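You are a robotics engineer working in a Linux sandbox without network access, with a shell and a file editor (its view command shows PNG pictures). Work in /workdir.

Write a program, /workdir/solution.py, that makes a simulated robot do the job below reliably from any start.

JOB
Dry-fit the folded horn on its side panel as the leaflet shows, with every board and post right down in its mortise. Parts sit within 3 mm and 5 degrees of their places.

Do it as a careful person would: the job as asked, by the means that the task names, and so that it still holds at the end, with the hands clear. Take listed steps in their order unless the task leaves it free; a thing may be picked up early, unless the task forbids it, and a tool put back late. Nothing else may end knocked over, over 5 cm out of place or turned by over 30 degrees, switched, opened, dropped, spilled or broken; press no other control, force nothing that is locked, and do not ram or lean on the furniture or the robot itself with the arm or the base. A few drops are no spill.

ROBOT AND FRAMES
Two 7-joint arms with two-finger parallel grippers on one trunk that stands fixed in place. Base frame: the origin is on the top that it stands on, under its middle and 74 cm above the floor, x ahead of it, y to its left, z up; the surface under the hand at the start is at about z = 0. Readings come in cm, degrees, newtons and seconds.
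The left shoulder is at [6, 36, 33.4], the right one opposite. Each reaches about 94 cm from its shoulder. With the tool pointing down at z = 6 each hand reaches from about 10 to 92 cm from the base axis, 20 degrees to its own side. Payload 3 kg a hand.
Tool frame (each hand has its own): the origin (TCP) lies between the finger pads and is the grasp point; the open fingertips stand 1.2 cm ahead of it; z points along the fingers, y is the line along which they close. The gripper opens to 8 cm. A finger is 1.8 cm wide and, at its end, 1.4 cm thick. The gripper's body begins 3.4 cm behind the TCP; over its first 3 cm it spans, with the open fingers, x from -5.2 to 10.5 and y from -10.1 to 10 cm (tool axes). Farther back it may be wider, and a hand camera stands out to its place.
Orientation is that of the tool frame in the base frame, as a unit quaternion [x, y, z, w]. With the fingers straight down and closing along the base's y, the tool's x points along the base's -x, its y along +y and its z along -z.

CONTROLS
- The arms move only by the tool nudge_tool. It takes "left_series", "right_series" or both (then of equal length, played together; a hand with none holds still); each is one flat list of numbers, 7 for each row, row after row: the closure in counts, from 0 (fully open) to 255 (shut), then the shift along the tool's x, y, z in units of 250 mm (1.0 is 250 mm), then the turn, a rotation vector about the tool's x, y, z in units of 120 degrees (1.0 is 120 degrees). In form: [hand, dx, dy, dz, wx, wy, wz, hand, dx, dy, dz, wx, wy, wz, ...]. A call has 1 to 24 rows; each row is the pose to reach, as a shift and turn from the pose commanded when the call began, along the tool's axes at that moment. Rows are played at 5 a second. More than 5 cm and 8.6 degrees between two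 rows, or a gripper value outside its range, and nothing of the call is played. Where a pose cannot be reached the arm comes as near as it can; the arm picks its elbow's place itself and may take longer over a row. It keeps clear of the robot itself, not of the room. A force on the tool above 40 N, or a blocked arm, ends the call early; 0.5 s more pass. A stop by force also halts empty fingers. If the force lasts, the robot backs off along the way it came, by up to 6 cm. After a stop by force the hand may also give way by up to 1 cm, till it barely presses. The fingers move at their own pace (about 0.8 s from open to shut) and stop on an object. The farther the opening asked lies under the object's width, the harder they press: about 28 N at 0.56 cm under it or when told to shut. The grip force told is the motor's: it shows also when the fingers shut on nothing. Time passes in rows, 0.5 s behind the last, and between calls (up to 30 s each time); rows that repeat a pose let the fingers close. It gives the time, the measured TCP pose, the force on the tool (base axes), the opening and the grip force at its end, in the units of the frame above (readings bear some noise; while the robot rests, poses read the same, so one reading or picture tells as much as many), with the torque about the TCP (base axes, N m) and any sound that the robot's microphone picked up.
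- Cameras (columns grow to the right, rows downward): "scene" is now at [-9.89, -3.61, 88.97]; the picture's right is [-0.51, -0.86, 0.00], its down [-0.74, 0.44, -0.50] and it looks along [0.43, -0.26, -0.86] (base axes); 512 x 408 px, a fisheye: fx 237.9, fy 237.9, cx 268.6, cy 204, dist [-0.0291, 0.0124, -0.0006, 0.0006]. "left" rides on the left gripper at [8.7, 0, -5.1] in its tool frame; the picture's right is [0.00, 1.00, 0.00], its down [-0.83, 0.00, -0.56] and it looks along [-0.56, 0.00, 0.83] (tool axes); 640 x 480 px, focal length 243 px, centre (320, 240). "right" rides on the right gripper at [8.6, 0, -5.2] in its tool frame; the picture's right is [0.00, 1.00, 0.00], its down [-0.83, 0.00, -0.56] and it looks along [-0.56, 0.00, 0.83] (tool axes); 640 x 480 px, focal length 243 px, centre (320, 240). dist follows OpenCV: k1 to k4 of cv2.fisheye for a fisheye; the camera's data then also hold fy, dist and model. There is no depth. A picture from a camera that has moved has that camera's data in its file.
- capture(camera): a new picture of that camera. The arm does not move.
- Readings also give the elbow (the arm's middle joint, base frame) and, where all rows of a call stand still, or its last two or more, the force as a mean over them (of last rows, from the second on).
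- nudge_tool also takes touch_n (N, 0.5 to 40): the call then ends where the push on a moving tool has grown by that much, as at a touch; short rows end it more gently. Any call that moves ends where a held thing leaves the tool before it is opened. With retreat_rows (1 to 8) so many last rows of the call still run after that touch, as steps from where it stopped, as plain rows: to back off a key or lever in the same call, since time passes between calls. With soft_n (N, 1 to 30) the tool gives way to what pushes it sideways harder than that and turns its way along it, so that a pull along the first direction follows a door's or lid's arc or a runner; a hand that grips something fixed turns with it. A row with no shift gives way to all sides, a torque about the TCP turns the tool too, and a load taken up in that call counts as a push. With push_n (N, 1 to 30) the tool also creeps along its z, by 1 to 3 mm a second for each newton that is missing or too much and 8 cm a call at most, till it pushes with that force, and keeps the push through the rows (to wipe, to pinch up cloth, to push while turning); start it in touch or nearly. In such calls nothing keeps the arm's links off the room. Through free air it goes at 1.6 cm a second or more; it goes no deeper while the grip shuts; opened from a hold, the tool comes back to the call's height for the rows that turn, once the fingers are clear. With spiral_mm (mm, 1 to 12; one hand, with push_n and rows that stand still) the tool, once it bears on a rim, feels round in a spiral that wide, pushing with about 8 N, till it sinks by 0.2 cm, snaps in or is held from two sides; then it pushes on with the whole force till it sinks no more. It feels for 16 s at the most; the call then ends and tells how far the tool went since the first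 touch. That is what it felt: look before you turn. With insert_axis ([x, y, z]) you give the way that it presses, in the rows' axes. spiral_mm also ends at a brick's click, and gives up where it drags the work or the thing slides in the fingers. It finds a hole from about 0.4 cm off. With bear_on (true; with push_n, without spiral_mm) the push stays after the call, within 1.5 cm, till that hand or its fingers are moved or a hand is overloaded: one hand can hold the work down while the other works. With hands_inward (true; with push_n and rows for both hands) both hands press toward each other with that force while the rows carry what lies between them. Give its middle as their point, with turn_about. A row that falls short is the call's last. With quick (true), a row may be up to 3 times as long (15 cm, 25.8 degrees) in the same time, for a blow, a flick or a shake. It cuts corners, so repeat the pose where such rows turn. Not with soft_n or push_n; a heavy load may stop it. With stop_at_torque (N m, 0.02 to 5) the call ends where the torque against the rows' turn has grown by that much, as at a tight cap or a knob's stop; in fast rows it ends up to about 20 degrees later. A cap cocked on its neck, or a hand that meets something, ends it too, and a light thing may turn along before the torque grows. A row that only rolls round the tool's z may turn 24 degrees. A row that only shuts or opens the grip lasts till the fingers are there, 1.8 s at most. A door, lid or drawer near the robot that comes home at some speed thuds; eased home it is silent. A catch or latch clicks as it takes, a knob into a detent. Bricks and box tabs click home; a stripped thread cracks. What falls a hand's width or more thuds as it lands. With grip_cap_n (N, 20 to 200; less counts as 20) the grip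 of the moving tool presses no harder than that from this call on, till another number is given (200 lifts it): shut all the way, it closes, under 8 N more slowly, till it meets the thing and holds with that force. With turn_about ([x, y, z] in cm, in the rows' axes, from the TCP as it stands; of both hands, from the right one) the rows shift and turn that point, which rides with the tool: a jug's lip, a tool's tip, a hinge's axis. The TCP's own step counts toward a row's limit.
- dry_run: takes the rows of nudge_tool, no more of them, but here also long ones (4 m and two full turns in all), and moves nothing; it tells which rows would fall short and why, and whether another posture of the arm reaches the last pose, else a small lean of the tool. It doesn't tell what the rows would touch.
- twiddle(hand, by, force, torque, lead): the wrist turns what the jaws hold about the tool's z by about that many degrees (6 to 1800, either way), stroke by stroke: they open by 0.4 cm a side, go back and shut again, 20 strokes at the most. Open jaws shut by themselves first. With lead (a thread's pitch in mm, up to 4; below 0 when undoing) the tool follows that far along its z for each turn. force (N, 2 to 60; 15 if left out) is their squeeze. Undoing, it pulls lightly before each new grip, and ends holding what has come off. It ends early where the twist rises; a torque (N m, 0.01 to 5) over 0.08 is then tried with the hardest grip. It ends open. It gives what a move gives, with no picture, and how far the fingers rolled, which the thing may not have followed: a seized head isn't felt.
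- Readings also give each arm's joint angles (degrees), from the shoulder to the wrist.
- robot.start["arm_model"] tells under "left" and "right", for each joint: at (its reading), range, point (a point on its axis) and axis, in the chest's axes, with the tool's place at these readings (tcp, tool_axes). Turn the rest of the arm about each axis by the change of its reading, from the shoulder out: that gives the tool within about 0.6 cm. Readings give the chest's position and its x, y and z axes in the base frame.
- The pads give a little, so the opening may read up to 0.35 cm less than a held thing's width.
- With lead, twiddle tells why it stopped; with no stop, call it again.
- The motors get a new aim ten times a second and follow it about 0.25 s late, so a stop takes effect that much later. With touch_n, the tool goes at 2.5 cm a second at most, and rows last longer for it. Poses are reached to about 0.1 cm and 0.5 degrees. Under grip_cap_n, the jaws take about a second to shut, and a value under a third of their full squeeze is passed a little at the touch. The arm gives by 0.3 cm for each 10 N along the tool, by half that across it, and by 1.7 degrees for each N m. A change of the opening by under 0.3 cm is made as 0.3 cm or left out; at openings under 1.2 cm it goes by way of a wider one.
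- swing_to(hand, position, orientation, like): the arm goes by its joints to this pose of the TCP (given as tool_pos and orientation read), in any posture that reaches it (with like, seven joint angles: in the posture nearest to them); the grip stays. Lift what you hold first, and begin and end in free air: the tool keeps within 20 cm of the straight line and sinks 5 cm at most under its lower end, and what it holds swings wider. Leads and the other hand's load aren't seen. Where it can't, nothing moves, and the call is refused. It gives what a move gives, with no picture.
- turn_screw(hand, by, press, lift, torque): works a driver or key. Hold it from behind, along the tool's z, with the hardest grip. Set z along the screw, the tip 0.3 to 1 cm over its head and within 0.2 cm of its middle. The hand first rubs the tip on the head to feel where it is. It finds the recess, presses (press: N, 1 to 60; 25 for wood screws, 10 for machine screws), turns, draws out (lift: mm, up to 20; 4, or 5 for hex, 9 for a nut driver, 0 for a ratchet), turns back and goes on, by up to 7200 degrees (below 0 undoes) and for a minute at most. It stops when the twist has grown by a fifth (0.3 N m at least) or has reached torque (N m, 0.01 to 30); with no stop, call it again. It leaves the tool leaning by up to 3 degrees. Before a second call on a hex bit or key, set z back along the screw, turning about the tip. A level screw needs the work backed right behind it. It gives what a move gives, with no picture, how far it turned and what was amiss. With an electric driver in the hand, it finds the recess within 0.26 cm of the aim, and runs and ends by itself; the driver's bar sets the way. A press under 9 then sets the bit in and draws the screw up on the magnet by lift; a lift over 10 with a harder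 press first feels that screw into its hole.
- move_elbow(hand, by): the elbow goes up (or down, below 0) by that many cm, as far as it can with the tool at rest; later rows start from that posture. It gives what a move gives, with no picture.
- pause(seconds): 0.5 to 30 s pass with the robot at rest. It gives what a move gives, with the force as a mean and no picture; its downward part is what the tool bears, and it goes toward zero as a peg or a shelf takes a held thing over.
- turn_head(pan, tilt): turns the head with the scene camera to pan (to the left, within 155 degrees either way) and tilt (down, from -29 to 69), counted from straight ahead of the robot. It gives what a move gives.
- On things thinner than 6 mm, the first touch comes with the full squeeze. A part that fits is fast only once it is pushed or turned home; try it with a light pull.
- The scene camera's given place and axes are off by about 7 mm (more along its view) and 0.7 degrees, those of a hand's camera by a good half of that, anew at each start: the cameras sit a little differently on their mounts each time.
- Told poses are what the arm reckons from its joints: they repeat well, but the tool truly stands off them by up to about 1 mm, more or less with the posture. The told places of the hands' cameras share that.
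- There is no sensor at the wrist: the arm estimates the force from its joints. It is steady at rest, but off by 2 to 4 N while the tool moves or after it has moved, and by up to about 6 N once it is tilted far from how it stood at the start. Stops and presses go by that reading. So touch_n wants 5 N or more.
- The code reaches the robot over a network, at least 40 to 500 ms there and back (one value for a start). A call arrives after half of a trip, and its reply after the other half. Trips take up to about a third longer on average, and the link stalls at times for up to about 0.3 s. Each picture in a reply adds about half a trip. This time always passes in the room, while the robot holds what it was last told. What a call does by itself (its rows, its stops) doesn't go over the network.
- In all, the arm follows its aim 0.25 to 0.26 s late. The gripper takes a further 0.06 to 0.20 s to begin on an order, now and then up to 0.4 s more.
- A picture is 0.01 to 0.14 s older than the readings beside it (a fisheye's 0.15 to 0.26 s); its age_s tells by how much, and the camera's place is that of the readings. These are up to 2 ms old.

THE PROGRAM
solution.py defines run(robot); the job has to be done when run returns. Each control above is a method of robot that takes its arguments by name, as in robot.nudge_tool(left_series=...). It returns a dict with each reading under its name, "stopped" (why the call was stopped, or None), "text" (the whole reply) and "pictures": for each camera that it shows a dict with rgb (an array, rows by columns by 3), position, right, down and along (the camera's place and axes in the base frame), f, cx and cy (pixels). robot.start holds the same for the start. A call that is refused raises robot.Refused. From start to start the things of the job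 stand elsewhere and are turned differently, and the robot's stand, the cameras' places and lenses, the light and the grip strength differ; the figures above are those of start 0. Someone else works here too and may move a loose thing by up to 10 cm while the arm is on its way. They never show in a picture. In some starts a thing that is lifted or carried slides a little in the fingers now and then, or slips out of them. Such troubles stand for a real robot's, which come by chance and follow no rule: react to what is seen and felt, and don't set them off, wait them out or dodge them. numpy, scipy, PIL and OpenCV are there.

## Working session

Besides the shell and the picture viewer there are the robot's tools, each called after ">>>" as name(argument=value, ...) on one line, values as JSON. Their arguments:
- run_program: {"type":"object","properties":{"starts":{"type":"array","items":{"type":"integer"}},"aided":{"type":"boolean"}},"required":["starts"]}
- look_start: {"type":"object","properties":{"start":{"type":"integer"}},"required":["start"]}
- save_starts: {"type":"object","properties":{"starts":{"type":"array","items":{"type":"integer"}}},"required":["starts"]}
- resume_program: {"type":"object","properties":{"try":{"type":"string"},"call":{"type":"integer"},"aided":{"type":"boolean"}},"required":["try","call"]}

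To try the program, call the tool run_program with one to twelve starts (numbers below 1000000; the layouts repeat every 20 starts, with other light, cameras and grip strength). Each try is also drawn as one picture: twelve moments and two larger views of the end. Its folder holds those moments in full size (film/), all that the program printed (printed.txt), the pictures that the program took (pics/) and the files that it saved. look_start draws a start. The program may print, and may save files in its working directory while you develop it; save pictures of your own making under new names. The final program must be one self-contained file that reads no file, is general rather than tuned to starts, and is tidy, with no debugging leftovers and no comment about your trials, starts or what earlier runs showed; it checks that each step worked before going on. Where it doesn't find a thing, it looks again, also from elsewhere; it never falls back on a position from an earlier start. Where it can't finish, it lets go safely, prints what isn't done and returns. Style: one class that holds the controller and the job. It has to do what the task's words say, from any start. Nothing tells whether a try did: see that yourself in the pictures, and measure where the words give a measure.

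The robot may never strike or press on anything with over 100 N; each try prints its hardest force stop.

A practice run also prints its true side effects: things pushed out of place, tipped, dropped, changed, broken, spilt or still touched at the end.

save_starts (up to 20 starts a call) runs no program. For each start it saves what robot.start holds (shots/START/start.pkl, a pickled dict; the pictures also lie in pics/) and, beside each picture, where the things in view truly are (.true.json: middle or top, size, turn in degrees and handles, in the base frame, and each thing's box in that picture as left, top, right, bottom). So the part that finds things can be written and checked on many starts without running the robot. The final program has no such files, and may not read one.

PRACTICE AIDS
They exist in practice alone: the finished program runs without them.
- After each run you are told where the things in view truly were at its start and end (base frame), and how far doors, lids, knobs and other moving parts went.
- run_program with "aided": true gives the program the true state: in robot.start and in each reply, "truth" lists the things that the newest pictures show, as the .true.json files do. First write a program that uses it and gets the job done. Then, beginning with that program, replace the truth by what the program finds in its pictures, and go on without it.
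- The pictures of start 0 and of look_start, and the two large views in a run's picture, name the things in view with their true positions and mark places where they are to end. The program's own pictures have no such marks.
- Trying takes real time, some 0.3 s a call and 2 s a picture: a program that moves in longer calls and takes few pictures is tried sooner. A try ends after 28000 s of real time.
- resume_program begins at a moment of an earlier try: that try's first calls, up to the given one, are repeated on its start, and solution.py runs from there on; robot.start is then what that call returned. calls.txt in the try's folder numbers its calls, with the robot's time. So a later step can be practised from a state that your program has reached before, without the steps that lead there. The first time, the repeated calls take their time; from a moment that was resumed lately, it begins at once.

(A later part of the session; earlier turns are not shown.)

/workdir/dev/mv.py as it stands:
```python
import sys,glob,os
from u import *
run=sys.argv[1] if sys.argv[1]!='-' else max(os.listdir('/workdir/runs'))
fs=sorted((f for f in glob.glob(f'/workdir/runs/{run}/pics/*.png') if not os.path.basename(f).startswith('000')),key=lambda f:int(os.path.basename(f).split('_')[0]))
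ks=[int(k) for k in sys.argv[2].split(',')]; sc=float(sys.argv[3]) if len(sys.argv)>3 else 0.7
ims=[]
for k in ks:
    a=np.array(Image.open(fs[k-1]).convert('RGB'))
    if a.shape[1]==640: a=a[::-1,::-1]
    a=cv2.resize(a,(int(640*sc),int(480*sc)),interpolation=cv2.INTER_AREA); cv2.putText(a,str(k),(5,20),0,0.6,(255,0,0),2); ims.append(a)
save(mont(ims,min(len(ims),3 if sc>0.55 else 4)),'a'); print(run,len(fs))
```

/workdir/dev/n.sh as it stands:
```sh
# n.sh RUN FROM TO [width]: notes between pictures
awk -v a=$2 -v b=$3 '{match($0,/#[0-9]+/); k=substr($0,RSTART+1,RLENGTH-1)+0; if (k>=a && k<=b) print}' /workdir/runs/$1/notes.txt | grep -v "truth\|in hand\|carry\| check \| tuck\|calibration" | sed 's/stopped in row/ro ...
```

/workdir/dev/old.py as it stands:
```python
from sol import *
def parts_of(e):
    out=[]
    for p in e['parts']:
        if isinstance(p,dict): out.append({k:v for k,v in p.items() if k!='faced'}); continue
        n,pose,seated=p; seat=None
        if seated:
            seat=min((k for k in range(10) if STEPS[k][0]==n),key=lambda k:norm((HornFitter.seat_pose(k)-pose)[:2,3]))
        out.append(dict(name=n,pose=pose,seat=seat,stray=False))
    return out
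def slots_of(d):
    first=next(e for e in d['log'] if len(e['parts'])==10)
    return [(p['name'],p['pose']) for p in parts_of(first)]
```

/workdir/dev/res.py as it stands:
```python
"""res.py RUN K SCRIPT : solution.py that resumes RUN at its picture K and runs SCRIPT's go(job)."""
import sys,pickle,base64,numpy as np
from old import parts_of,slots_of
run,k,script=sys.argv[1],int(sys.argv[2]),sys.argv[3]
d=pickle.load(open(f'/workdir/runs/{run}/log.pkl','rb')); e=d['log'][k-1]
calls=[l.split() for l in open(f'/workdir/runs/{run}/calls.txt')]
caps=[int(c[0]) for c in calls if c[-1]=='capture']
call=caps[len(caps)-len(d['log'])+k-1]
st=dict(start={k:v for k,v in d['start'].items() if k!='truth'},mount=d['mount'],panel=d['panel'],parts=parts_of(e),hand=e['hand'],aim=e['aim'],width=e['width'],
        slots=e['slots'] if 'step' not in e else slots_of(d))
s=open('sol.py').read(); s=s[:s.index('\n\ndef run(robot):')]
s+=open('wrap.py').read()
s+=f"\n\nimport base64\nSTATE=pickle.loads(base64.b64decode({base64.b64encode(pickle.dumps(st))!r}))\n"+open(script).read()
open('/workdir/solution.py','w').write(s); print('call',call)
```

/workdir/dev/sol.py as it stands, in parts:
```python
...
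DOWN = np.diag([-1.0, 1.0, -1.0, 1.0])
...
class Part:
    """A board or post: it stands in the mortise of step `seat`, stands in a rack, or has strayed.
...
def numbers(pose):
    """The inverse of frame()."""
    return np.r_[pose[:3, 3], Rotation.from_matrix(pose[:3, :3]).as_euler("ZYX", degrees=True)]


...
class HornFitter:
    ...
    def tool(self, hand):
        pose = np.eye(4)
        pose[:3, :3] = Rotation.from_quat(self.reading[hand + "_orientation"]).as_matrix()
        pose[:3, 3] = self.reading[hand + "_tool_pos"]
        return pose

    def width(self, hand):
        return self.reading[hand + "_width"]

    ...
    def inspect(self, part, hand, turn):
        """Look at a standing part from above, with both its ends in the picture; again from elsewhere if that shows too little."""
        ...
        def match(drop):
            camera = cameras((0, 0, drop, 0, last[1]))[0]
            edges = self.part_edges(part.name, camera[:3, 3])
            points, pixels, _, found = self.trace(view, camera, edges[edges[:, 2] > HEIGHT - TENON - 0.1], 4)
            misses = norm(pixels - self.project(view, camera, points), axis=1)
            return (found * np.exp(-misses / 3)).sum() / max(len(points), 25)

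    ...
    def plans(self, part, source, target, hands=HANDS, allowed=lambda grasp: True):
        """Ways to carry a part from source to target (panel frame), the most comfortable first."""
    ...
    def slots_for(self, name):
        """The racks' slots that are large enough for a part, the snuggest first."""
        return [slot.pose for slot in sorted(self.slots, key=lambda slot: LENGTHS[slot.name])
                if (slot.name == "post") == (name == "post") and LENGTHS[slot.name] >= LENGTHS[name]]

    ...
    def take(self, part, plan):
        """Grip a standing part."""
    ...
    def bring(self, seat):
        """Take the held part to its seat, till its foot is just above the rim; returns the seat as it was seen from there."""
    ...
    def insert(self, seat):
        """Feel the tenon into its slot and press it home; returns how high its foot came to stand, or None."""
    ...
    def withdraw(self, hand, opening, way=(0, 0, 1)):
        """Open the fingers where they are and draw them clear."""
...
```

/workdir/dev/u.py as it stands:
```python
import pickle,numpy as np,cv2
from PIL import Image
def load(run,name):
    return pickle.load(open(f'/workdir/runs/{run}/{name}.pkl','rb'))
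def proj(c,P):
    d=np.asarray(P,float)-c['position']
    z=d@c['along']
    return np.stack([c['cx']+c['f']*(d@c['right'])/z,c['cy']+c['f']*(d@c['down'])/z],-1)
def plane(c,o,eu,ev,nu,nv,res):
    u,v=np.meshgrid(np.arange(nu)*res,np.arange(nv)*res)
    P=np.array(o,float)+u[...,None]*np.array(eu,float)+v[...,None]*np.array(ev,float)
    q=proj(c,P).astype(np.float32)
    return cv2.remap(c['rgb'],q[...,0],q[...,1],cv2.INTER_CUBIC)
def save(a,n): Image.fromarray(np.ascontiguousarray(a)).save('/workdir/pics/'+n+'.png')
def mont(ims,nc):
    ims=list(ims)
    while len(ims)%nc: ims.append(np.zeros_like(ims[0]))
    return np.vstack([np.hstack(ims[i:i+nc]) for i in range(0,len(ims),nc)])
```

```bash
cd /workdir/dev; cat > ev.sh <<'E'
# ev.sh RUN [FROM] [TO] [width]: main events
awk -v a=${2:-0} -v b=${3:-9999} '{match($0,/#[0-9]+/); k=substr($0,RSTART+1,RLENGTH-1)+0; if (k>=a && k<=b) print}' /workdir/runs/$1/notes.txt | grep "REMEDY\|ASTRAY\|plan \|pinch\|near\|in air\|STOP\|MAKE\|found\|INJECT \|SLID" | grep -v "STOP.*\(insert\|pinch_up\).*as much as was asked" | sed 's/np.float64//g; s/stopped in row/row/; s/the force on the tool changed by as much as was asked.*/touch/; s/; the commanded.*//; s/, approached as far.*//; s/ (hand on some.*//; s/^\[[0-9]*s /[/' | tr -s ' ' | cut -c1-${4:-110} | uniq -c | sed 's/^ *1 //; s/^ *//'
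E
chmod +x ev.sh; ./ev.sh 022_start54 24 | head -90
```

```text
[#24] plan spine right (180, 180, (0.0), 0, 2.7)
[#24] INJECT spine 11
[#24] STOP right fly INJECTED DROP
[#24] ASTRAY
[#35] found spine [ 0.25 27.47 1.62 176.99 0.04 102.42] 0.96
[#35] found post [ 6.92 13.99 1.15 -91.13 81.04 -0.63] 0.8
[#35] found deflector [-5.16 17.35 0.64 -4. -0.79 92.87] 0.62
[#35] found end board [ 3.21 39.78 -0.72 0.03 0.15 86.57] 0.58
[#35] found long divider [ 7.25 52.16 -0.86 -90.62 -1.63 -87.62] 0.54
[#35] REMEDY spine ('pinch', 'left', (4.0), (9.0), (-1.0), (0.0))
[#35] pinch spine left 0 [ 12.69 27. 2.46 -3.01 -0.04 -12.42]
[#38] near [ 0.04 -0.05 0. 0.13 -0.12 0.24] 0.97
[#38] pinched -0.34 7.47
[#38] STOP left pinch_up row 6 (left hand): the held thing left the tool
[#38] ASTRAY
[#49] found spine [ 0.28 29.05 1.3 2.45 0.47 -101.87] 0.97
[#49] found post [ 7.08 13.77 1. -93.71 89.76 177.39] 0.82
[#49] found long divider [-0.01 21.86 1.05 -0.91 -0.56 79.16] 0.73
[#49] found deflector [-5.11 17.31 0.37 -3.75 -0.23 88.16] 0.95
[#49] found end board [ -3.67 31.21 -0.96 -0.49 -1.48 -85.03] 0.68
[#49] REMEDY spine ('pinch', 'left', (4.0), (10.0), (-1.0), (-0.0))
[#49] pinch spine left 0 [ 12.72 29.75 2.03 2.45 0.47 -11.87]
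[#52] near [-0.01 -0.06 0.04 -0.05 0.03 -0.16] 0.93
[#52] pinched 0.1 7.47
[#52] in air [-0. 0. 0. -0. 0. 0.] 0
[#52] ASTRAY
[#63] found spine [ 0.24 29.07 1.27 2.42 0.58 77.95] 0.97
[#63] found post [ 7.05 13.77 0.96 -88.52 89.79 2.75] 0.81
[#63] found long divider [ 0.06 21.91 1.12 -1.11 0.37 78.39] 0.73
[#63] found end board [-3.56 31.16 -0.76 -0.05 -0.17 91.02] 0.71
[#63] found deflector [-5.08 17.31 0.45 -3.76 -0.04 89.07] 0.91
[#63] REMEDY spine ('pinch', 'right', (4.0), (10.0), (-1.0), (-0.0))
[#63] pinch spine right 0 [ 12.68 29.77 1.97 2.42 0.58 -12.05]
[#66] near [ 0.22 -0.04 0.06 0.05 -0.14 -0.25] 0.96
[#66] pinched -0.13 7.47
[#68] in air [-0.15 0.11 0.08 -0.15 0.12 0.47] 0.83
[#69] plan spine left (180, 0, (1.0), 0, 2.7)
[#84] found end board [ -0.04 26.25 1.04 179.87 -0.19 102.54] 0.96
[#84] found post [ 7.1 13.75 0.94 -1.12 0. 90.26] 0.84
[#84] found deflector [-5.07 17.3 0.41 -3.7 -0.25 87.75] 0.68
[#84] REMEDY end board ('pinch', 'left', (3.0), (9.0), (-1.0), (0.0))
[#84] pinch end board left 0 [ 9.41 26.41 1.84 -0.13 0.19 -12.54]
[#87] near [-0.02 -0.04 -0.03 0.26 -0.16 0.87] 0.98
[#87] pinched 0.3 7.44
[#89] in air [-0.23 -0.1 -0.04 -0.26 0.07 -0.82] 0.88
[#90] plan end board right (0, 180, (4.0), 0, 2.7)
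[#107] found long divider [-0. 21.95 0.94 -0.62 1.49 82.37] 0.93
[#107] found post [ 7.03 13.73 0.96 87.13 86.24 -3.67] 0.8
[#107] found deflector [-5.14 17.28 0.4 -3.79 -0.05 89.22] 0.94
[#119] found long divider [ 0.01 21.92 0.94 179.46 -1.44 97.76] 0.93
[#119] found post [ 7.11 13.69 0.94 -0.45 0.07 90.28] 0.83
[#119] found deflector [-5.11 17.3 0.46 -3.84 0.01 89.05] 0.94
[#129] found long divider [-0.02 21.96 0.99 -0.55 1.71 82.26] 0.96
[#129] found post [ 6.99 13.7 1.12 88.06 86.15 -3.61] 0.81
[#129] found deflector [-5.12 17.29 0.37 -3.29 -0.99 89.94] 0.95
[#140] found long divider [ -0.01 21.94 0.91 179.43 -1.48 97.45] 0.94
[#140] found post [ 7.09 13.72 0.86 0.11 0.11 90. ] 0.85
[#140] found deflector [-5.1 17.33 0.4 -3.86 0.34 88.63] 0.95
[#152] found long divider [ 0.01 21.95 0.94 -0.55 1.43 82.25] 0.92
[#152] found post [ 7.05 13.71 0.79 89.55 89.3 0.13] 0.81
[#152] found deflector [-5.14 17.28 0.22 -3.84 0.3 87.47] 0.72
[#152] REMEDY long divider ('drag', 0)
[#152] STOP right drag row 21 (right hand): touch
[#163] found long divider [ 5.94 21.99 0.77 178.96 -2.49 93.02] 0.96
[#163] found deflector [-5.1 17.23 0.24 -4.36 0.17 87.53] 0.86
[#163] found post [ 7.47 13.62 0.83 60.83 86.05 -0.69] 0.82
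[#163] REMEDY long divider ('drag', 135)
[#163] STOP right drag row 21 (right hand): touch
[#174] found post [ 7.39 13.54 0.84 -30.05 0.1 91. ] 0.81
[#174] found long divider [ 3.28 24.79 0.7 2.43 2.19 87.86] 0.82
[#174] found deflector [-6.6 18.25 0.3 -0.99 0.08 87.78] 0.74
[#174] REMEDY long divider ('drag', 0)
[#174] STOP right drag row 21 (right hand): touch
[#185] found deflector [-6.64 18.36 0.25 -1.09 0.1 87.24] 0.93
[#185] found long divider [ 6.73 24.85 0.15 0.74 -0.31 90.03] 0.9
[#185] found post [ 7.41 13.53 0.79 60.27 88.81 -179.85] 0.82
[#185] REMEDY deflector ('pinch', 'left', (-1.0), (6.0), (-1.0), (0.0))
[#185] pinch deflector left 0 [-3.4 18.34 1.25 -1.68 12.09 -2.83]
[#188] near [-0.03 0.15 -0.01 0.64 -0.01 0.51] 0.97
[#188] pinched -0.08 7.41
[#188] in air [-0. 0. 0. -0. 0. -0.] 0
[#188] ASTRAY
[#199] found deflector [-6.82 18.38 0.35 -1.23 -0.05 87.64] 0.97
[#199] found long divider [ 6.69 24.83 0.18 0.74 -0.13 89.6 ] 0.87
[#199] found post [ 7.39 13.56 0.88 -29.97 0. 90.53] 0.86
[#199] REMEDY deflector ('pinch', 'right', (-1.0), (6.0), (-1.0), (0.0))
[#199] pinch deflector right 0 [-3.58 18.36 1.36 -1.73 11.94 -2.41]
[#202] near [-0.15 -0.01 0.04 0.19 -0.12 -0.34] 0.97
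[#202] pinched -0.38 7.41
[#204] in air [-0.14 -0.07 0.02 1.56 -0.53 0.46] 0.71
```

```bash
cd /workdir/dev; ./ev.sh 022_start54 205 | grep -v "found\|near" | cut -c1-100 | head -50; ./ev.sh 022_start54 205 | grep "found" | tail -4
```

```text
[#205] plan deflector left (180, 0, (-2.0), 20, 1.9)
[#215] SLID deflector [ 0.59 0.04 0.53 -0.01 -5.04 0.34]
[#219] STOP left insert row 4 (left hand): the force on the tool passed its limit at 43 N (the readi
[#221] SLID deflector [-0.42 -0.03 -2.22 -0. 2.2 -0.15]
4 [#227] STOP left travel left hand out of reach
[#230] REMEDY long divider ('pinch', 'left', (5.0), (8.0), (1.0), (0.0))
[#230] pinch long divider left 0 [ 14.07 24.97 1.01 -179.12 0.29 -0.12]
[#233] pinched 0.11 7.44
[#233] in air [-0. 0. 0. 0. 0. 0.] 0
[#233] ASTRAY
[#244] REMEDY long divider ('pinch', 'right', (5.0), (8.0), (1.0), (0.0))
[#244] pinch long divider right 0 [ 14.02 24.94 1.07 -179.4 -0.25 -0.04]
[#247] pinched -0.18 7.44
[#249] in air [-0.1 0.01 0.18 -0.08 -0.18 -0.39] 0.84
[#250] plan long divider left (180, 180, (1.0), 0, 2.7)
[#267] plan medium divider left (180, 180, (-0.5), 0, 2.7)
[#273] plan short divider left (0, 180, (2.5), 0, 2.7)
[#279] plan deflector right (0, 0, (0.5), 10, 1.9)
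[#279] INJECT deflector 6
[#279] STOP right fly INJECTED DROP
[#279] ASTRAY
[#292] plan deflector right (0, 0, (0.0), 10, 1.9)
[#296] MAKE ROOM deflector
[#298] plan deflector right (0, 180, (0.0), 10, 1.9)
[#302] MAKE ROOM short divider
[#304] plan short divider left (0, 0, (2.5), 0, 2.7)
[#308] MAKE ROOM medium divider
[#310] plan medium divider left (180, 0, (-0.5), 0, 2.7)
[#314] MAKE ROOM long divider
[#316] plan long divider right (180, 0, (0.0), 0, 2.7)
[#320] MAKE ROOM spine
[#322] plan spine right (0, 180, (0.0), 0, 2.7)
[#337] REMEDY post ('pinch', 'left', (3.0), (5.0), (1.0), (1.0))
[#337] pinch post left 0 [ 8.63 15.64 1.24 -120.08 0.33 -0. ]
[#340] pinched 0.1 1.64
[#341] in air [-0.15 -0.23 1.5 0.05 0.93 2.8 ] 0.85
[#342] plan post right (90, 0, 0, 0, 2.3)
[#343] SLID post [ 0. 0.24 -1.35 -0. -0.01 2.12]
[#346] STOP right insert row 6 (right hand): the force on the tool passed its limit at 40 N (the rea
[#376] ASTRAY
[#387] REMEDY post ('pinch', 'right', (2.0), (6.0), (-0.0), (-1.0))
[#387] pinch post right 180 [ 6.97 18.29 0.96 89.48 -0.64 -0. ]
[#390] pinched -0.28 1.64
[#392] in air [-0.13 0.06 0.29 0.01 0.26 0.61] 0.9
[#393] plan post left (90, 150, 0, 0, 2.3)
[#408] REMEDY end board ('drag', 135)
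[#408] STOP right drag row 20 (right hand): touch
[#408] STOP right drag row 4 (right hand): the force on the tool passed its limit at 40 N (the readi
[#419] REMEDY end board ('drag', 180)
[#419] STOP left drag row 20 (left hand): the force on the tool passed its limit at 40 N (the readin
[#419] found baffle [ -0.03 -37.08 0.8 -0.71 0.37 99.46] 0.85
[#419] found end board [-0.78 10.82 -0.8 -0.03 0.07 87.57] 0.58
[#430] found baffle [ -0.02 -37.12 0.65 -0.6 0.14 99.27] 0.84
[#430] found end board [ 0.12 -38.4 -0.36 -0.09 0.09 99.38] 0.83
```

```bash
cd /workdir/dev; ./ev.sh 022_start55 36 | cut -c1-110 | head -50
```

```text
[#36] plan medium divider right (180, 180, (-0.5), 15, 1.9)
[#36] INJECT medium divider 15
[#36] STOP right fly INJECTED DROP
[#36] ASTRAY
[#47] found medium divider [ 0.85 -0. 1.03 80.61 -3.92 89.27] 0.79
[#47] found long divider [-1.05 10.45 0.52 0.16 -0.07 90.21] 0.78
[#47] found spine [ 10.77 -0.06 3.86 -89.95 0.12 -11.43] 0.55
[#47] REMEDY spine ('tip', 0)
[#58] found medium divider [ 0.83 -0.04 0.98 80.54 -3.75 89.67] 0.85
[#58] found long divider [ -1.08 10.44 0.5 -179.85 0.21 90.04] 0.8
[#58] found spine [ 9.88 -0.08 3.86 -89.94 0.06 0.84] 0.66
[#58] REMEDY medium divider ('drag', 135)
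[#58] STOP left drag row 20 (left hand): touch
[#69] found medium divider [-1.65 2.48 1.09 81. -4.45 89.7 ] 0.94
[#69] found long divider [ -1.33 10.9 0.49 179.51 0.05 90.19] 0.79
[#69] REMEDY medium divider ('drag', 90)
[#69] STOP left drag row 20 (left hand): touch
[#80] found medium divider [ -1.66 5.13 1.1 -99.39 4.58 89.35] 0.87
[#80] found long divider [ -1.25 12.96 0.5 178.56 0.14 90.11] 0.92
[#80] REMEDY medium divider ('drag', 90)
[#80] STOP left drag row 20 (left hand): touch
[#91] found medium divider [ -1.56 8.1 1.05 -98.89 4.59 90.28] 0.9
[#91] found long divider [ -1.14 15.63 0.49 178.66 0.11 89.99] 0.92
[#91] REMEDY medium divider ('drag', 90)
[#91] STOP right drag row 20 (right hand): touch
[#91] STOP right drag row 4 (right hand): the force on the tool passed its limit at 40 N (the readings are fro
[#102] found medium divider [ -1.93 8.8 1.07 -98.61 5.03 89.76] 0.88
[#102] found long divider [ -1.15 16.07 0.48 178.72 0.27 90.06] 0.93
[#102] REMEDY medium divider ('drag', 45)
[#102] STOP left drag row 20 (left hand): touch
[#113] found medium divider [ 0.61 11.14 1.25 -98.45 6. 89.56] 0.89
[#113] found long divider [ 0.08 17.37 0.4 178.92 0.23 92.34] 0.96
[#113] REMEDY medium divider ('pinch', 'left', (1.0), (6.0), (0.0), (1.0))
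[#113] pinch medium divider left 0 [ 1.54 17.37 2.93 -98.36 -6. -0.44]
[#116] near [-0.05 0.01 0.02 0.31 -0.08 -0.41] 0.91
[#116] pinched -0.12 7.46
[#118] in air [-0.08 0.05 0.37 -0.34 0.18 0.37] 0.63
[#119] plan medium divider right (0, 180, (-2.0), 15, 2.3)
[#120] SLID medium divider [ 0.95 -0.01 -3.31 0. -8.38 -0.05]
[#125] ASTRAY
[#136] found long divider [ 0.11 17.33 0.38 178.9 0.11 92.1 ] 0.93
[#136] found medium divider [ 0.18 -27.27 4.23 1.5 -0.09 -0.32] 0.66
[#136] REMEDY long divider ('drag', 270)
[#136] STOP left drag row 21 (left hand): touch
[#136] STOP left drag row 11 (left hand): the force on the tool passed its limit at 40 N (the readings are fro
[#147] found long divider [ 0.17 13.96 0.44 178.68 0.15 89.73] 0.94
[#147] found medium divider [ 0.17 -27.25 4.13 1.48 0.07 -0.06] 0.73
[#147] REMEDY long divider ('drag', 180)
[#147] STOP right drag row 20 (right hand): touch
[#158] found long divider [-3.2 14.02 0.52 -1.11 -0.07 90.22] 0.93
```

```bash
cd /workdir/dev; cat > raw.sh <<'E'
awk -v a=$2 -v b=$3 '{match($0,/#[0-9]+/); k=substr($0,RSTART+1,RLENGTH-1)+0; if (k>=a && k<=b) print}' /workdir/runs/$1/notes.txt | grep -v "carry\| check \|STOP.*as much as was asked" | sed 's/^\[[0-9]*s /[/' | tr -s ' ' | cut -c1-${4:-120}
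E
chmod +x raw.sh; ./raw.sh 022_start55 118 125; ./ev.sh 022_start55 158 175; python3 mv.py 022_start55 118,119,120,121 0.8
```

```text
[#118] in air [-0.08 0.05 0.37 -0.34 0.18 0.37] 0.63
[#119] in hand [ 0.04 0.03 -0.1 0.55 -0.12] 0.34
[#119] plan medium divider right (0, 180, (-2.0), 15, 2.3)
[#120] truth [ 0.2 -0.35 -0.05] 2
[#120] in hand [ 0.02 -0.07 -3.13 0.01 -8.38] 0.38
[#120] SLID medium divider [ 0.95 -0.01 -3.31 0. -8.38 -0.05]
[#120] mortise [ 0.05 0.02 -0.03 0.02] 0.85
[#121] truth [ 0.34 -0.3 3.31] 10
[#121] in hand [ 0.02 -0.08 -3.01 -0.04 -6.15] 0.34
[#121] moved medium divider [-0.23 0. 0.19 0. 2.23 0.01]
[#122] truth [ 0.33 -0.29 3.17] 8
[#122] in hand [ 0.01 -0.08 -3.43 -0.14 -3.3 ] 0.41
[#122] moved medium divider [-0.36 0. -0.32 0. 2.85 0.02]
[#122] insert 0 0 [-0.4 -0.17 -0.68 0.27 2.81 -0.17] [0.7, -0.1, 0.2]
[#123] inspect medium divider right [-0.36 -0.1 0.01 2.72 0. 0. ] 0.3
[#124] inspect medium divider right [ 0.15 -0.06 -0.02 0.36 0. 0. ] 0.34
[#125] inspect medium divider right [0.21 0.03 0.01 1.5 0. 0. ] 0.31
[#125] ASTRAY
[#158] found long divider [-3.2 14.02 0.52 -1.11 -0.07 90.22] 0.93
[#158] found medium divider [ 0.18 -27.26 4.1 1.44 -0.11 0.21] 0.64
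[#158] REMEDY long divider ('pinch', 'left', (-4.0), (5.0), (1.0), (-0.0))
[#158] pinch long divider left 0 [-11.2 14.17 1.62 178.79 24.07 -0.24]
[#161] near [-0. -0.03 0.04 0.29 0.01 0.26] 0.96
[#161] pinched -0.33 7.43
[#161] STOP left travel row 3 (left hand): the arm was blocked
[#163] in air [-0.03 0.05 -0.01 -0.12 -0.35 -0.03] 0.83
[#163] STOP left withdraw row 8 (left hand): the arm was blocked
[#163] STOP left withdraw row 1 (left hand): the arm was blocked
[#164] plan long divider right (0, 180, (2.0), 0, 2.7)
022_start55 225
```

View /workdir/pics/a.png

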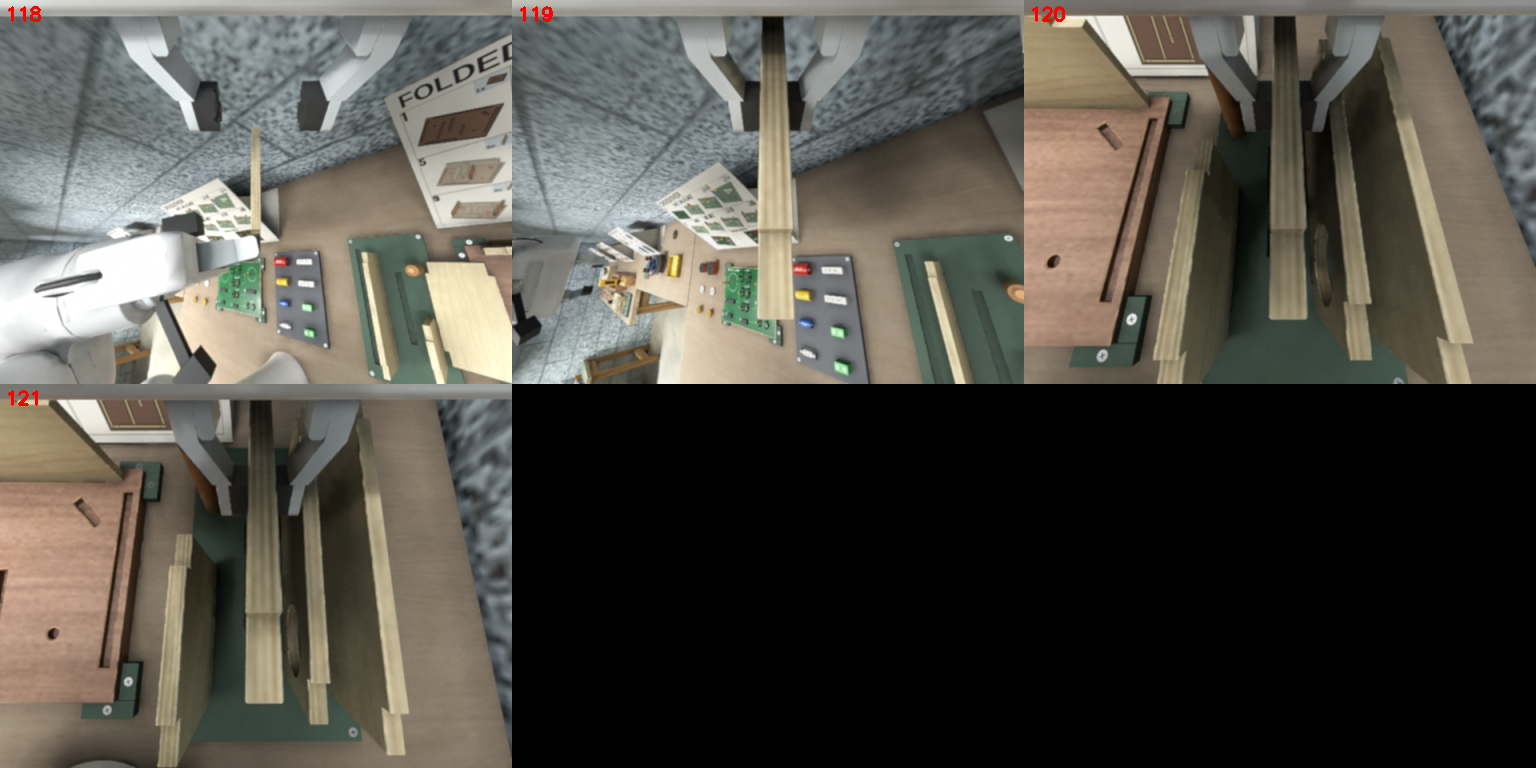

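```bash
cd /workdir/dev; ./ev.sh 022_start56 24 | grep -v "near\|drag row.*touch\|pinched" | sed 's/the force on the tool passed its limit at/limit/; s/(the rea.*//; s/STOP left drag row [0-9]*/STOP left drag/; s/STOP right drag row [0-9]*/STOP right drag/' | cut -c1-90 | uniq -c | sed 's/^ *1 //' | awk 'NR<45 || /REMEDY|plan|MAKE|SLID|in air/' | head -85
```

```text
[#24] plan spine right (0, 0, (0.0), 0, 2.7)
[#24] INJECT spine 9
[#24] STOP right fly INJECTED DROP
[#24] ASTRAY
[#35] found spine [-0.16 33.25 3.63 0.24 0.59 -0.15] 0.82
[#37] plan spine left (180, 0, (0.0), 0, 2.7)
[#37] INJECT spine 16
[#37] STOP left fly INJECTED DROP
[#37] ASTRAY
[#48] found post [ 11.46 26.28 0.75 -138.28 89.74 -176.66] 0.83
[#48] found end board [ 5.66 15.43 1.12 -58.08 3.44 91.07] 0.71
[#48] found long divider [ -0.18 29.68 0.92 179.83 0.19 79.63] 0.66
[#48] found spine [ 17.67 1.28 3.78 -87.97 3.22 -36.9 ] 0.59
[#48] REMEDY end board ('drag', 90)
[#59] found spine [ 3.96 21.63 1.73 124.53 -5.06 93.66] 0.92
[#59] found post [ 11.33 26.31 1.02 -140.94 88.13 -178.56] 0.82
[#59] found end board [ -0.53 35.76 0.27 -178.36 -0.31 90.33] 0.81
[#59] REMEDY spine ('pinch', 'right', (-1.0), (11.0), (1.0), (-1.0))
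[#59] pinch spine right 0 [ -2.98 31.81 3.67 124.53 -5.06 3.66]
[#64] in air [ -0.08 2.62 -0.17 -11.37 5.24 0.02] 0.29
[#64] STOP right travel row 14 (right hand): limit 54 N 
[#64] STOP right take_over row 3 (right hand): touch
[#64] ASTRAY
[#75] found spine [ 0.52 27.7 2.21 126.27 -8.57 85.7 ] 0.92
[#75] found end board [ -0.53 35.83 0.21 -178.4 -0.02 90.09] 0.86
[#75] found post [ 10.43 27.87 0.89 -132.54 87.6 10.36] 0.83
[#75] REMEDY spine ('pinch', 'left', (-2.0), (12.0), (-1.0), (1.0))
[#75] pinch spine left 0 [ -6.74 37.48 4.9 -53.73 8.57 4.3 ]
[#80] in air [-0.03 1.09 -0.47 4.98 0.57 -3.19] 0.26
[#80] ASTRAY
[#91] found spine [ 0.34 27.64 2.23 -53.34 8.69 94.39] 0.9
[#91] found post [10.33 27.86 1.02 38.25 89.95 0.89] 0.86
[#91] found end board [ -0.53 35.85 0.29 -178.37 -0.38 89.89] 0.84
[#91] found long divider [ -2.76 10.49 0. -0.13 -0.1 -95.44] 0.54
[#91] REMEDY spine ('pinch', 'right', (-2.0), (12.0), (1.0), (-1.0))
[#91] pinch spine right 0 [ -6.98 37.37 4.95 126.66 -8.69 -4.39]
[#96] in air [-0.05 -0.35 -0.23 -2.25 0.51 -0.24] 0.72
[#97] plan spine left (180, 0, (1.0), 0, 2.7)
[#112] found deflector [ -4.36 25.18 0.95 -174.62 0.45 80.65] 0.97
[#112] found post [ 10.49 27.87 0.83 -141.31 89.8 -178.58] 0.86
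[#112] found long divider [ -1.01 30.92 1.02 -177.35 -0.08 80.27] 0.78
[#112] found end board [ -0.56 35.81 0.23 -178.43 -0.1 90.45] 0.94
[#112] REMEDY deflector ('pinch', 'left', (-3.0), (8.0), (1.0), (0.0))
[#112] pinch deflector left 0 [ -7.57 24.71 1.92 -176.6 12.29 -9.57]
[#117] in air [ 0.08 0.13 -0.04 -0.43 0.13 0.84] 0.68
[#118] plan deflector right (180, 180, (-2.0), 25, 2.3)
[#133] REMEDY post ('pinch', 'left', (3.0), (9.0), (-1.0), (-1.0))
[#138] in air [ 0.28 -0.18 0.11 -0. -1.29 -0.95] 0.69
[#139] plan post right (90, 0, 0, 0, 2.3)
[#154] REMEDY long divider ('drag', 0)
[#165] REMEDY long divider ('drag', 45)
[#176] REMEDY long divider ('drag', 0)
[#187] REMEDY long divider ('drag', 135)
[#198] REMEDY long divider ('pinch', 'right', (-4.0), (11.0), (1.0), (-0.0))
[#203] in air [-0.08 0.13 -0.06 -0.29 0.16 0.34] 0.79
[#204] plan long divider left (0, 180, (1.0), 0, 2.7)
[#219] REMEDY end board ('drag', 270)
[#230] REMEDY end board ('drag', 225)
[#241] REMEDY end board ('drag', 315)
[#252] REMEDY end board ('drag', 0)
[#263] REMEDY end board ('drag', 180)
[#274] REMEDY end board ('drag', 225)
[#285] REMEDY end board ('drag', 270)
[#296] REMEDY end board ('drag', 315)
[#307] REMEDY end board ('drag', 270)
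[#318] REMEDY end board ('drag', 0)
[#329] REMEDY end board ('drag', 180)
[#340] REMEDY end board ('drag', 225)
[#351] REMEDY end board ('drag', 180)
[#362] REMEDY end board ('drag', 270)
[#373] REMEDY end board ('drag', 315)
[#384] REMEDY end board ('drag', 0)
[#395] REMEDY end board ('drag', 225)
[#406] REMEDY end board ('drag', 270)
[#417] REMEDY end board ('drag', 315)
[#428] REMEDY end board ('drag', 225)
[#439] REMEDY end board ('drag', 0)
[#450] REMEDY end board ('drag', 180)
[#463] plan medium divider right (180, 180, (0.0), 0, 1.9)
[#469] plan short divider right (180, 180, (-3.0), 0, 2.7)
[#475] plan deflector right (0, 0, (0.0), 0, 2.7)
[#481] plan post right (300, 0, 0, 0, 2.7)
[#487] plan post left (330, 0, 0, 0, 2.7)
[#493] plan baffle right (0, 0, (0.0), 0, 2.7)
[#499] plan end board right (180, 180, (0.0), 0, 2.7)
```

```bash
cd /workdir/dev; ./ev.sh 022_start56 215 300 | sed 's/the force on the tool passed its limit at/limit/; s/(the rea.*//' | grep -v "row 2[01].*touch" | cut -c1-90; python3 mv.py 022_start56 209,220,287,448 0.7
```

```text
[#219] found end board [ -1.2 38.12 -0.21 -179.84 -0.36 99.84] 0.97
[#219] REMEDY end board ('drag', 270)
[#219] STOP right drag row 20 (right hand): limit 40 N 
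[#219] STOP right drag row 3 (right hand): limit 40 N 
[#230] found end board [ -1.2 38.37 -0.25 -179.77 -0.28 99.32] 0.94
[#230] REMEDY end board ('drag', 225)
[#230] STOP left drag row 20 (left hand): limit 40 N 
[#230] STOP left drag row 2 (left hand): limit 40 N 
[#241] found end board [ -1.28 38.27 -0.25 179.31 0.07 99.29] 0.97
[#241] REMEDY end board ('drag', 315)
[#241] STOP right drag row 21 (right hand): limit 40 N 
[#241] STOP right drag row 2 (right hand): limit 40 N 
[#252] found end board [ -1.29 38.57 -0.31 -179.94 -0.12 98.94] 0.97
[#252] REMEDY end board ('drag', 0)
[#252] STOP left drag row 20 (left hand): limit 40 N 
[#252] STOP left drag row 2 (left hand): limit 40 N 
[#252] STOP left withdraw row 1 (left hand): limit 40 N 
[#263] found end board [ -1.25 38.64 -0.26 -179.88 -0.2 98.94] 0.96
[#263] REMEDY end board ('drag', 180)
[#263] STOP right drag row 21 (right hand): limit 40 N 
[#263] STOP right drag row 4 (right hand): limit 40 N 
[#274] found end board [ -1.29 38.71 -0.26 -179.94 -0.13 98.96] 0.94
[#274] REMEDY end board ('drag', 225)
[#274] STOP left drag row 21 (left hand): limit 40 N 
[#274] STOP left drag row 3 (left hand): limit 40 N 
[#285] found end board [ -1.47 38.56 -0.26 -179.96 -0.2 99.13] 0.94
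[#285] REMEDY end board ('drag', 270)
[#285] STOP right drag row 20 (right hand): limit 40 N 
[#285] STOP right drag row 2 (right hand): limit 40 N 
[#296] found end board [ -1.35 38.85 -0.32 -179.95 -0.1 98.47] 0.96
[#296] REMEDY end board ('drag', 315)
[#296] STOP left drag row 20 (left hand): limit 40 N 
[#296] STOP left drag row 2 (left hand): limit 40 N 
[#296] STOP left withdraw row 3 (left hand): limit 40 N 
022_start56 604
```

View /workdir/runs/022_start56/film.png

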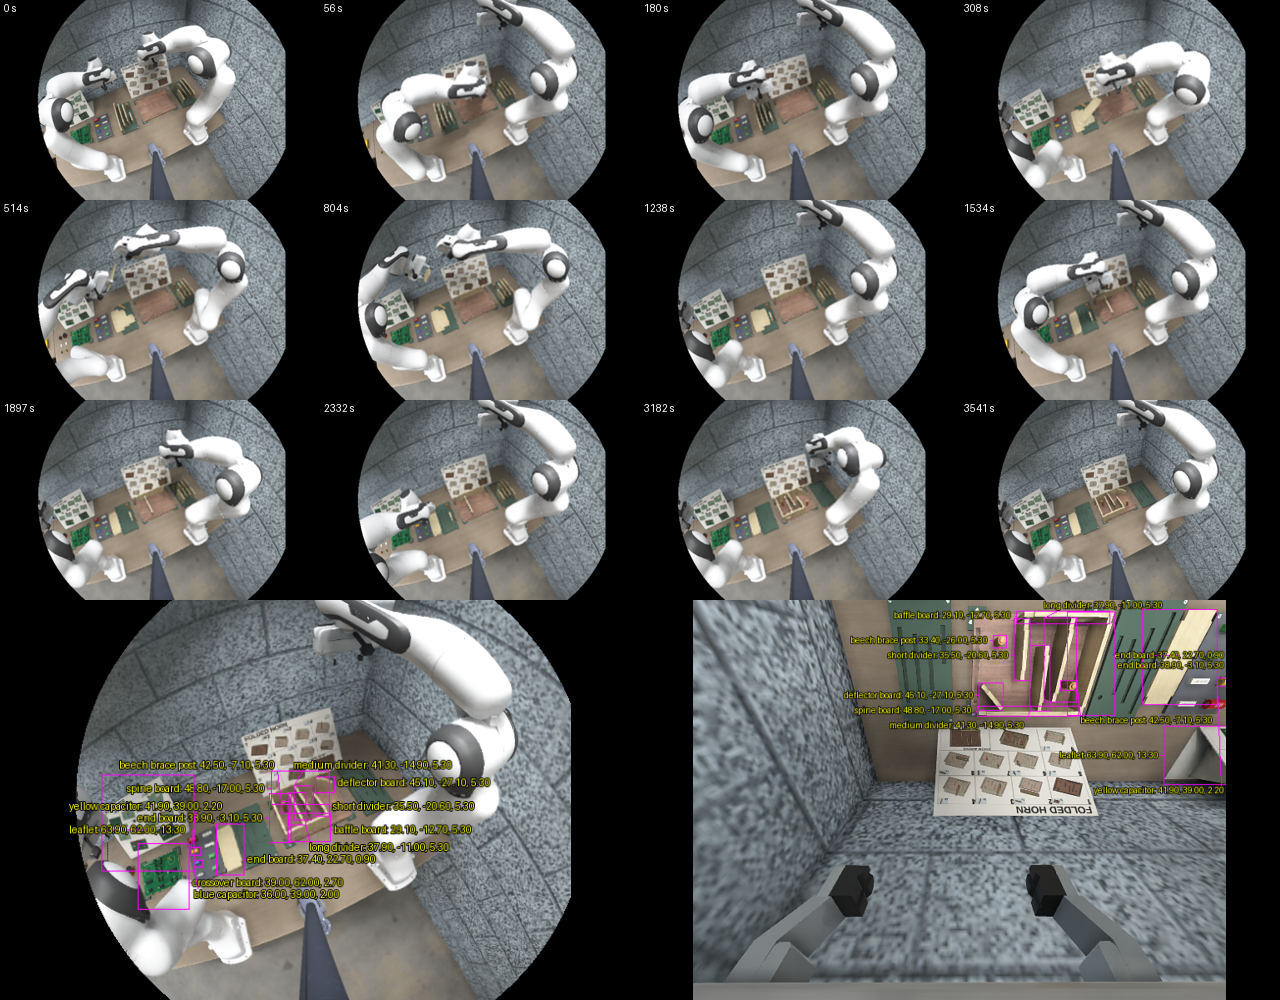

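```bash
cd /workdir/dev; ./raw.sh 022_start54 341 346 110 | head -24; ./ev.sh 022_start54 376 408 | grep "found"; grep -h "SLID" -B1 ../runs/01[0129]*/notes.txt | grep "in hand" | tr -s ' ' | cut -c1-70 | head; python3 mv.py 022_start56 62,63,64,78,79,80 0.6
```

```text
[#341] in air [-0.15 -0.23 1.5 0.05 0.93 2.8 ] 0.85
[#342] in hand [-0.1 -0.14 0.01 0.2 0.58] 0.29
[#342] plan post right (90, 0, 0, 0, 2.3)
[#343] truth [-0.12 0.34 -1.79] 1
[#343] in hand [ 0.06 0.06 -1.36 -0.03 -2.12] 0.67
[#343] SLID post [ 0. 0.24 -1.35 -0. -0.01 2.12]
[#343] mortise [-0.14 0.08 0. 0.06] 0.88
[#344] truth [-0.1 0.34 -0.4 ] 3
[#344] in hand [ 0.04 0.06 -1.35 -0.04 -2.21] 0.67
[#344] moved post [ 0. 0.01 0.01 -0. -0. 0.09]
[#345] truth [-0.13 0.19 -0.44] 5
[#345] in hand [ 0.08 0.13 -1.37 0. 0.3 ] 0.66
[#345] moved post [-0. -0.25 -0.02 -0. 0.01 -2.21]
[#345] insert 0 0 [ 0.02 -0.03 0.33 -0.13 0.11 -1.71] [1.2, -2.8, 17.2]
[#346] truth [-0.15 0.29 -0.46] 5
[#346] in hand [ 0.07 0.13 -1.36 0. -0.06] 0.67
[#346] STOP right insert stopped in row 6 (right hand): the force on the tool passed its limit at 40 N (the re
[#387] found post [ 6.99 20.74 0.58 88.79 89.36 179.31] 0.89
[#387] found baffle [ -0.02 -37.04 0.87 -0.94 0.49 99.39] 0.82
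[#387] found end board [17.54 -2.21 2.85 92.47 0.1 43.55] 0.68
[#408] found baffle [ -0.03 -37.13 0.67 -0.59 0.05 99.26] 0.86
[#408] found end board [ -0.73 10.8 -0.75 -0.04 0.23 -91.1 ] 0.64
[368s #70] in hand [ 0. -0.03 0.87 -0. 0.95] 0.51
[376s #71] in hand [ 0.02 -0.03 0.51 -0. 1.48] 0.44
[394s #73] in hand [ 0.01 -0.04 1.02 -0. -0.48] 0.65
[404s #74] in hand [ 0.01 -0.03 0.95 -0. -0.27] 0.61
[411s #75] in hand [ 0.01 -0.03 0.62 -0. -0.2 ] 0.57
[430s #77] in hand [ 0. -0.02 0.68 -0. -0.5 ] 0.57
[448s #79] in hand [ 0. -0.03 0.58 -0. -0.57] 0.61
[310s #59] in hand [ 0.02 -0.09 1.19 -0. 0.17] 0.64
[365s #65] in hand [-0.02 -0.02 0.84 0. 0.15] 0.44
[383s #67] in hand [-0.03 0.01 -0.86 0. -0.03] 0.38
022_start56 604
```

View /workdir/pics/a.png

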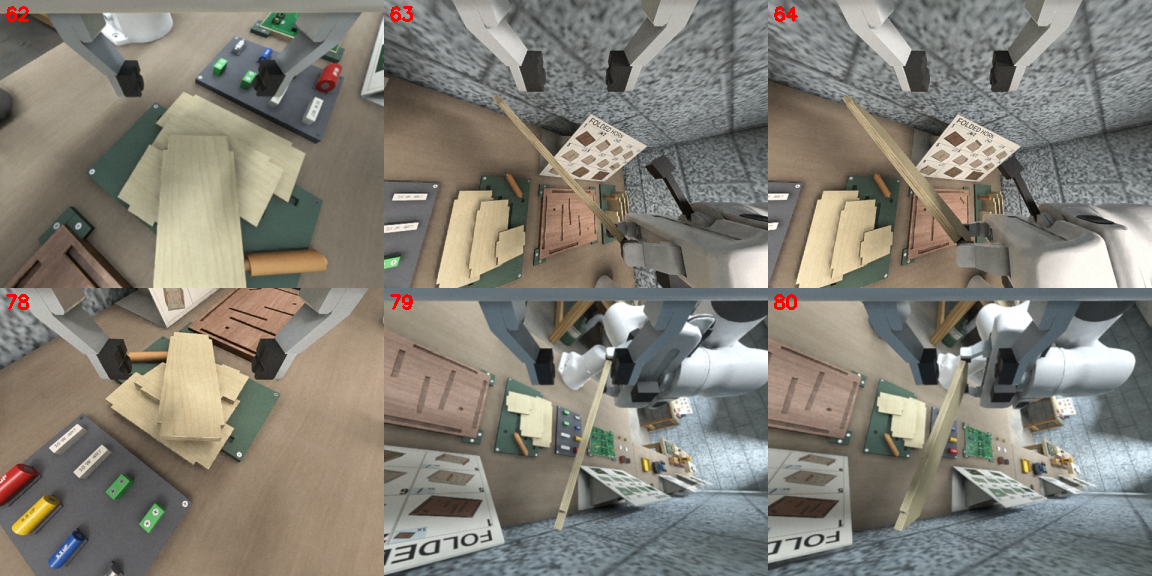

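```bash
cd /workdir/dev; ./ev.sh 022_start54 228 340 | grep "found\|STOP" | grep -v "found post" | cut -c1-100; ./raw.sh 022_start54 204 227 100 | grep -v "mortise\|moved\|in hand" | head -40
```

```text
[#230] found deflector [ 1.4 33.47 3.38 -0.42 -0.48 0.53] 0.9
[#230] found long divider [ 6.72 24.86 0.12 0.88 -0.29 90.12] 0.83
[#244] found long divider [ 6.67 24.86 0.25 0.6 0.25 90.04] 0.87
[#279] STOP right fly INJECTED DROP
[#290] found deflector [ 1.38 33.47 3.48 179.67 0.54 -0.29] 0.87
[#337] found baffle [ -0.04 -37.06 0.8 179.31 -0.28 80.85] 0.89
[#337] found end board [ 17.02 -2.29 3.42 -88.21 -1.18 -37.22] 0.64
[#204] in air [-0.14 -0.07 0.02 1.56 -0.53 0.46] 0.71
[#204] STOP right park stopped in row 5 (left hand): the force on the tool passed its limit at 60 N 
[#205] plan deflector left (180, 0, (-2.0), 20, 1.9)
[#206] truth [-0.93 -0.02 -0.36] 3
[#207] truth [-0.91 -0.01 -0.39] 3
[#208] truth [-0.96 -0.01 -0.36] 3
[#208] insert 0 0 [ 0.72 -0.03 1.16 0.79 -4.46 -0.57] [0.2, -2.3, -1.3]
[#209] truth [-0.95 0.03 -0.37] 7
[#210] truth [-0.96 0.06 -0.38] 3
[#210] insert -0.1 0.18 [ 0.64 0.22 0.91 0.81 -4.34 -0.35] [0.0, -1.9, -0.6]
[#211] truth [-0.98 -0.01 -0.06] 7
[#212] truth [-1.01 -0.02 -0.13] 3
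[#212] insert 0.1 -0.18 [ 0.77 -0.25 1.23 0.64 -4.11 -0.78] [3.6, -1.1, 0.0]
[#213] truth [-0.95 -0.01 -0.07] 7
[#214] truth [-1.01 0.02 -0.11] 3
[#214] insert -0.1 -0.18 [ 0.59 -0.26 1.21 0.46 -4.35 -0.39] [2.1, -1.3, -1.9]
[#215] truth [-0.95 0.03 -0.1 ] 7
[#215] SLID deflector [ 0.59 0.04 0.53 -0.01 -5.04 0.34]
[#216] truth [-1.88 -0.15 -1.55] 2
[#216] insert 0.1 0.18 [ 0.73 0.21 1.8 -0.38 -4.89 -0.25] [0.0, -3.3, 13.7]
[#217] truth [-2.29 -0.1 -1.75] 2
[#218] truth [-1.68 -0.11 -1.68] 5
[#218] insert 0 0.36 [ 0.52 0.23 1.87 -1.1 -4.78 -0.65] [0.3, -0.6, -0.8]
[#219] truth [-1.68 -0.12 -1.55] 5
[#219] STOP left insert stopped in row 4 (left hand): the force on the tool passed its limit at 43 N
[#220] truth [-1.43 0.05 -1.37] 4
[#220] insert 0 -0.36 [-0.33 -0.13 1.69 -0.58 0.14 1.04] [3.4, -4.0, 1.1]
[#221] truth [-1.38 0. -1.31] 4
[#221] SLID deflector [-0.42 -0.03 -2.22 -0. 2.2 -0.15]
[#222] truth [-1.24 -0.03 0.8 ] 6
[#222] insert -0.3 0.18 [-0.36 0.08 -0.41 0.3 0.43 -0.43] [0.4, 0.9, 4.0]
[#223] inspect deflector left [-0.14 -0. 0.05 -0.83 0. 0. ] 0.53
[#227] STOP left travel left hand out of reach, approached as far as the arm can: row 4 (row 4: the 
[#227] STOP left travel left hand out of reach, approached as far as the arm can: row 1 (row 1: the 
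[#227] STOP left travel left hand out of reach, approached as far as the arm can: row 1 (row 1: the 
[#227] STOP left travel left hand out of reach, approached as far as the arm can: row 1 (row 1: the 
```

```bash
cd /workdir/dev; ./raw.sh 022_start54 303 314 100 | grep -v "mortise\|moved\|in hand\|truth"; python3 - <<'E'
import pickle
d=pickle.load(open('/workdir/runs/022_start54/log.pkl','rb'))['log']
for k in range(296,328):
    print(k,d[k-1]['by'][:4],[(t['centre'],t['tilt']) for t in d[k-1]['truth'] if 'baffle' in t['name']],end=' | ')
E
```

```text
[#303] inspect short divider left [ 0.02 0.01 0.03 -0.46 0. 0. ] 0.93
[#304] plan short divider left (0, 0, (2.5), 0, 2.7)
[#307] insert 0 0 [ 0.08 0.05 -0.01 -0.2 -0.12 0.11] [-4.4, 1.0, 10.2]
[#308] inspect short divider left [ 0.04 -0.04 0.11 -0.29 0. 0. ] 0.87
[#308] MAKE ROOM medium divider
[#309] inspect medium divider left [-0.04 -0.08 0.06 0.02 0. 0. ] 1.0
[#310] plan medium divider left (180, 0, (-0.5), 0, 2.7)
[#313] insert 0 0 [-0.01 -0.07 -0.02 -0.21 -0.22 -0.22] [-0.3, -0.8, 0.9]
[#314] inspect medium divider left [ 0.04 -0.03 0.09 -0.01 0. 0. ] 0.96
[#314] MAKE ROOM long divider
[#314] tuck left [ 11.9 -42.8 -40.3 148.4 -27.1 70.8 28.1] [-32.5 -32.4 -0.7 149.8 -0.5 64.2 5.1] [ 
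296 insp [([29.0, -36.8, 5.0], 0)] | 297 insp [([29.0, -36.8, 5.0], 0)] | 298 take [([29.0, -36.8, 5.0], 0)] | 299 chec [([29.0, -36.8, 5.0], 0)] | 300 chec [([29.0, -36.8, 5.0], 0)] | 301 chec [([29.0, -36.8, 5.0], 0)] | 302 insp [([29.0, -36.8, 5.0], 0)] | 303 insp [([29.0, -36.8, 5.0], 0)] | 304 take [([29.0, -36.8, 5.0], 0)] | 305 chec [([29.0, -36.8, 5.0], 0)] | 306 chec [([29.0, -36.8, 5.0], 0)] | 307 chec [([29.0, -36.8, 5.0], 0)] | 308 insp [([29.0, -36.8, 5.0], 0)] | 309 insp [([29.0, -36.8, 5.0], 0)] | 310 take [([29.0, -36.8, 5.0], 0)] | 311 chec [([29.0, -36.8, 5.0], 0)] | 312 chec [([29.0, -36.8, 5.0], 0)] | 313 chec [([29.0, -36.8, 5.0], 0)] | 314 insp [([28.9, -43.9, 2.3], 100)] | 315 insp [([28.9, -44.0, 2.3], 100)] | 316 take [([28.9, -44.0, 2.3], 100)] | 317 chec [([28.9, -44.0, 2.3], 100)] | 318 chec [([28.9, -44.0, 2.3], 100)] | 319 chec [([28.9, -44.0, 2.3], 100)] | 320 insp [([28.9, -44.0, 2.3], 100)] | 321 insp [([28.9, -44.0, 2.3], 100)] | 322 take [([28.9, -44.0, 2.3], 100)] | 323 chec [([28.9, -44.0, 2.3], 100)] | 324 chec [([28.9, -44.0, 2.3], 100)] | 325 chec [([28.9, -44.0, 2.3], 100)] | 326 insp [([28.9, -44.0, 2.3], 100)] | 327 look [([28.9, -44.0, 2.3], 100)] | 
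```

```bash
cd /workdir/dev; cat > xs.py <<'E'
def go(job):
    part=[p for p in job.parts if p.name=='medium divider'][0]
    plan=next(plan for slot in job.slots_for(part.name) for plan in job.plans(part,part.pose,slot,['left']))
    print(plan.how,plan.openings,numbers(plan.seat),[numbers(p.pose) for p in job.parts if p.name=='baffle'])
    job.take(part,plan); job.insert(job.bring(plan.seat))
    old=job.play
    def play(hand,rows,**o):
        ok=old(hand,rows,**o); r=job.robot.capture(camera=hand)
        print(len(rows),ok,numbers(inv(job.panel[hand])@job.tool(hand)@DOWN),job.width(hand),job.reading[hand+'_wrist_force'],[(t['centre'],t['tilt']) for t in r['truth'] if 'baffle' in t['name']])
        return ok
    job.play=play
    job.withdraw('left',plan.openings[1])
    job.inspect(Part(part.name,plan.seat),'left',plan.turn)
E
python3 res.py 022_start54 308 xs.py
```

```text
call 1049
```

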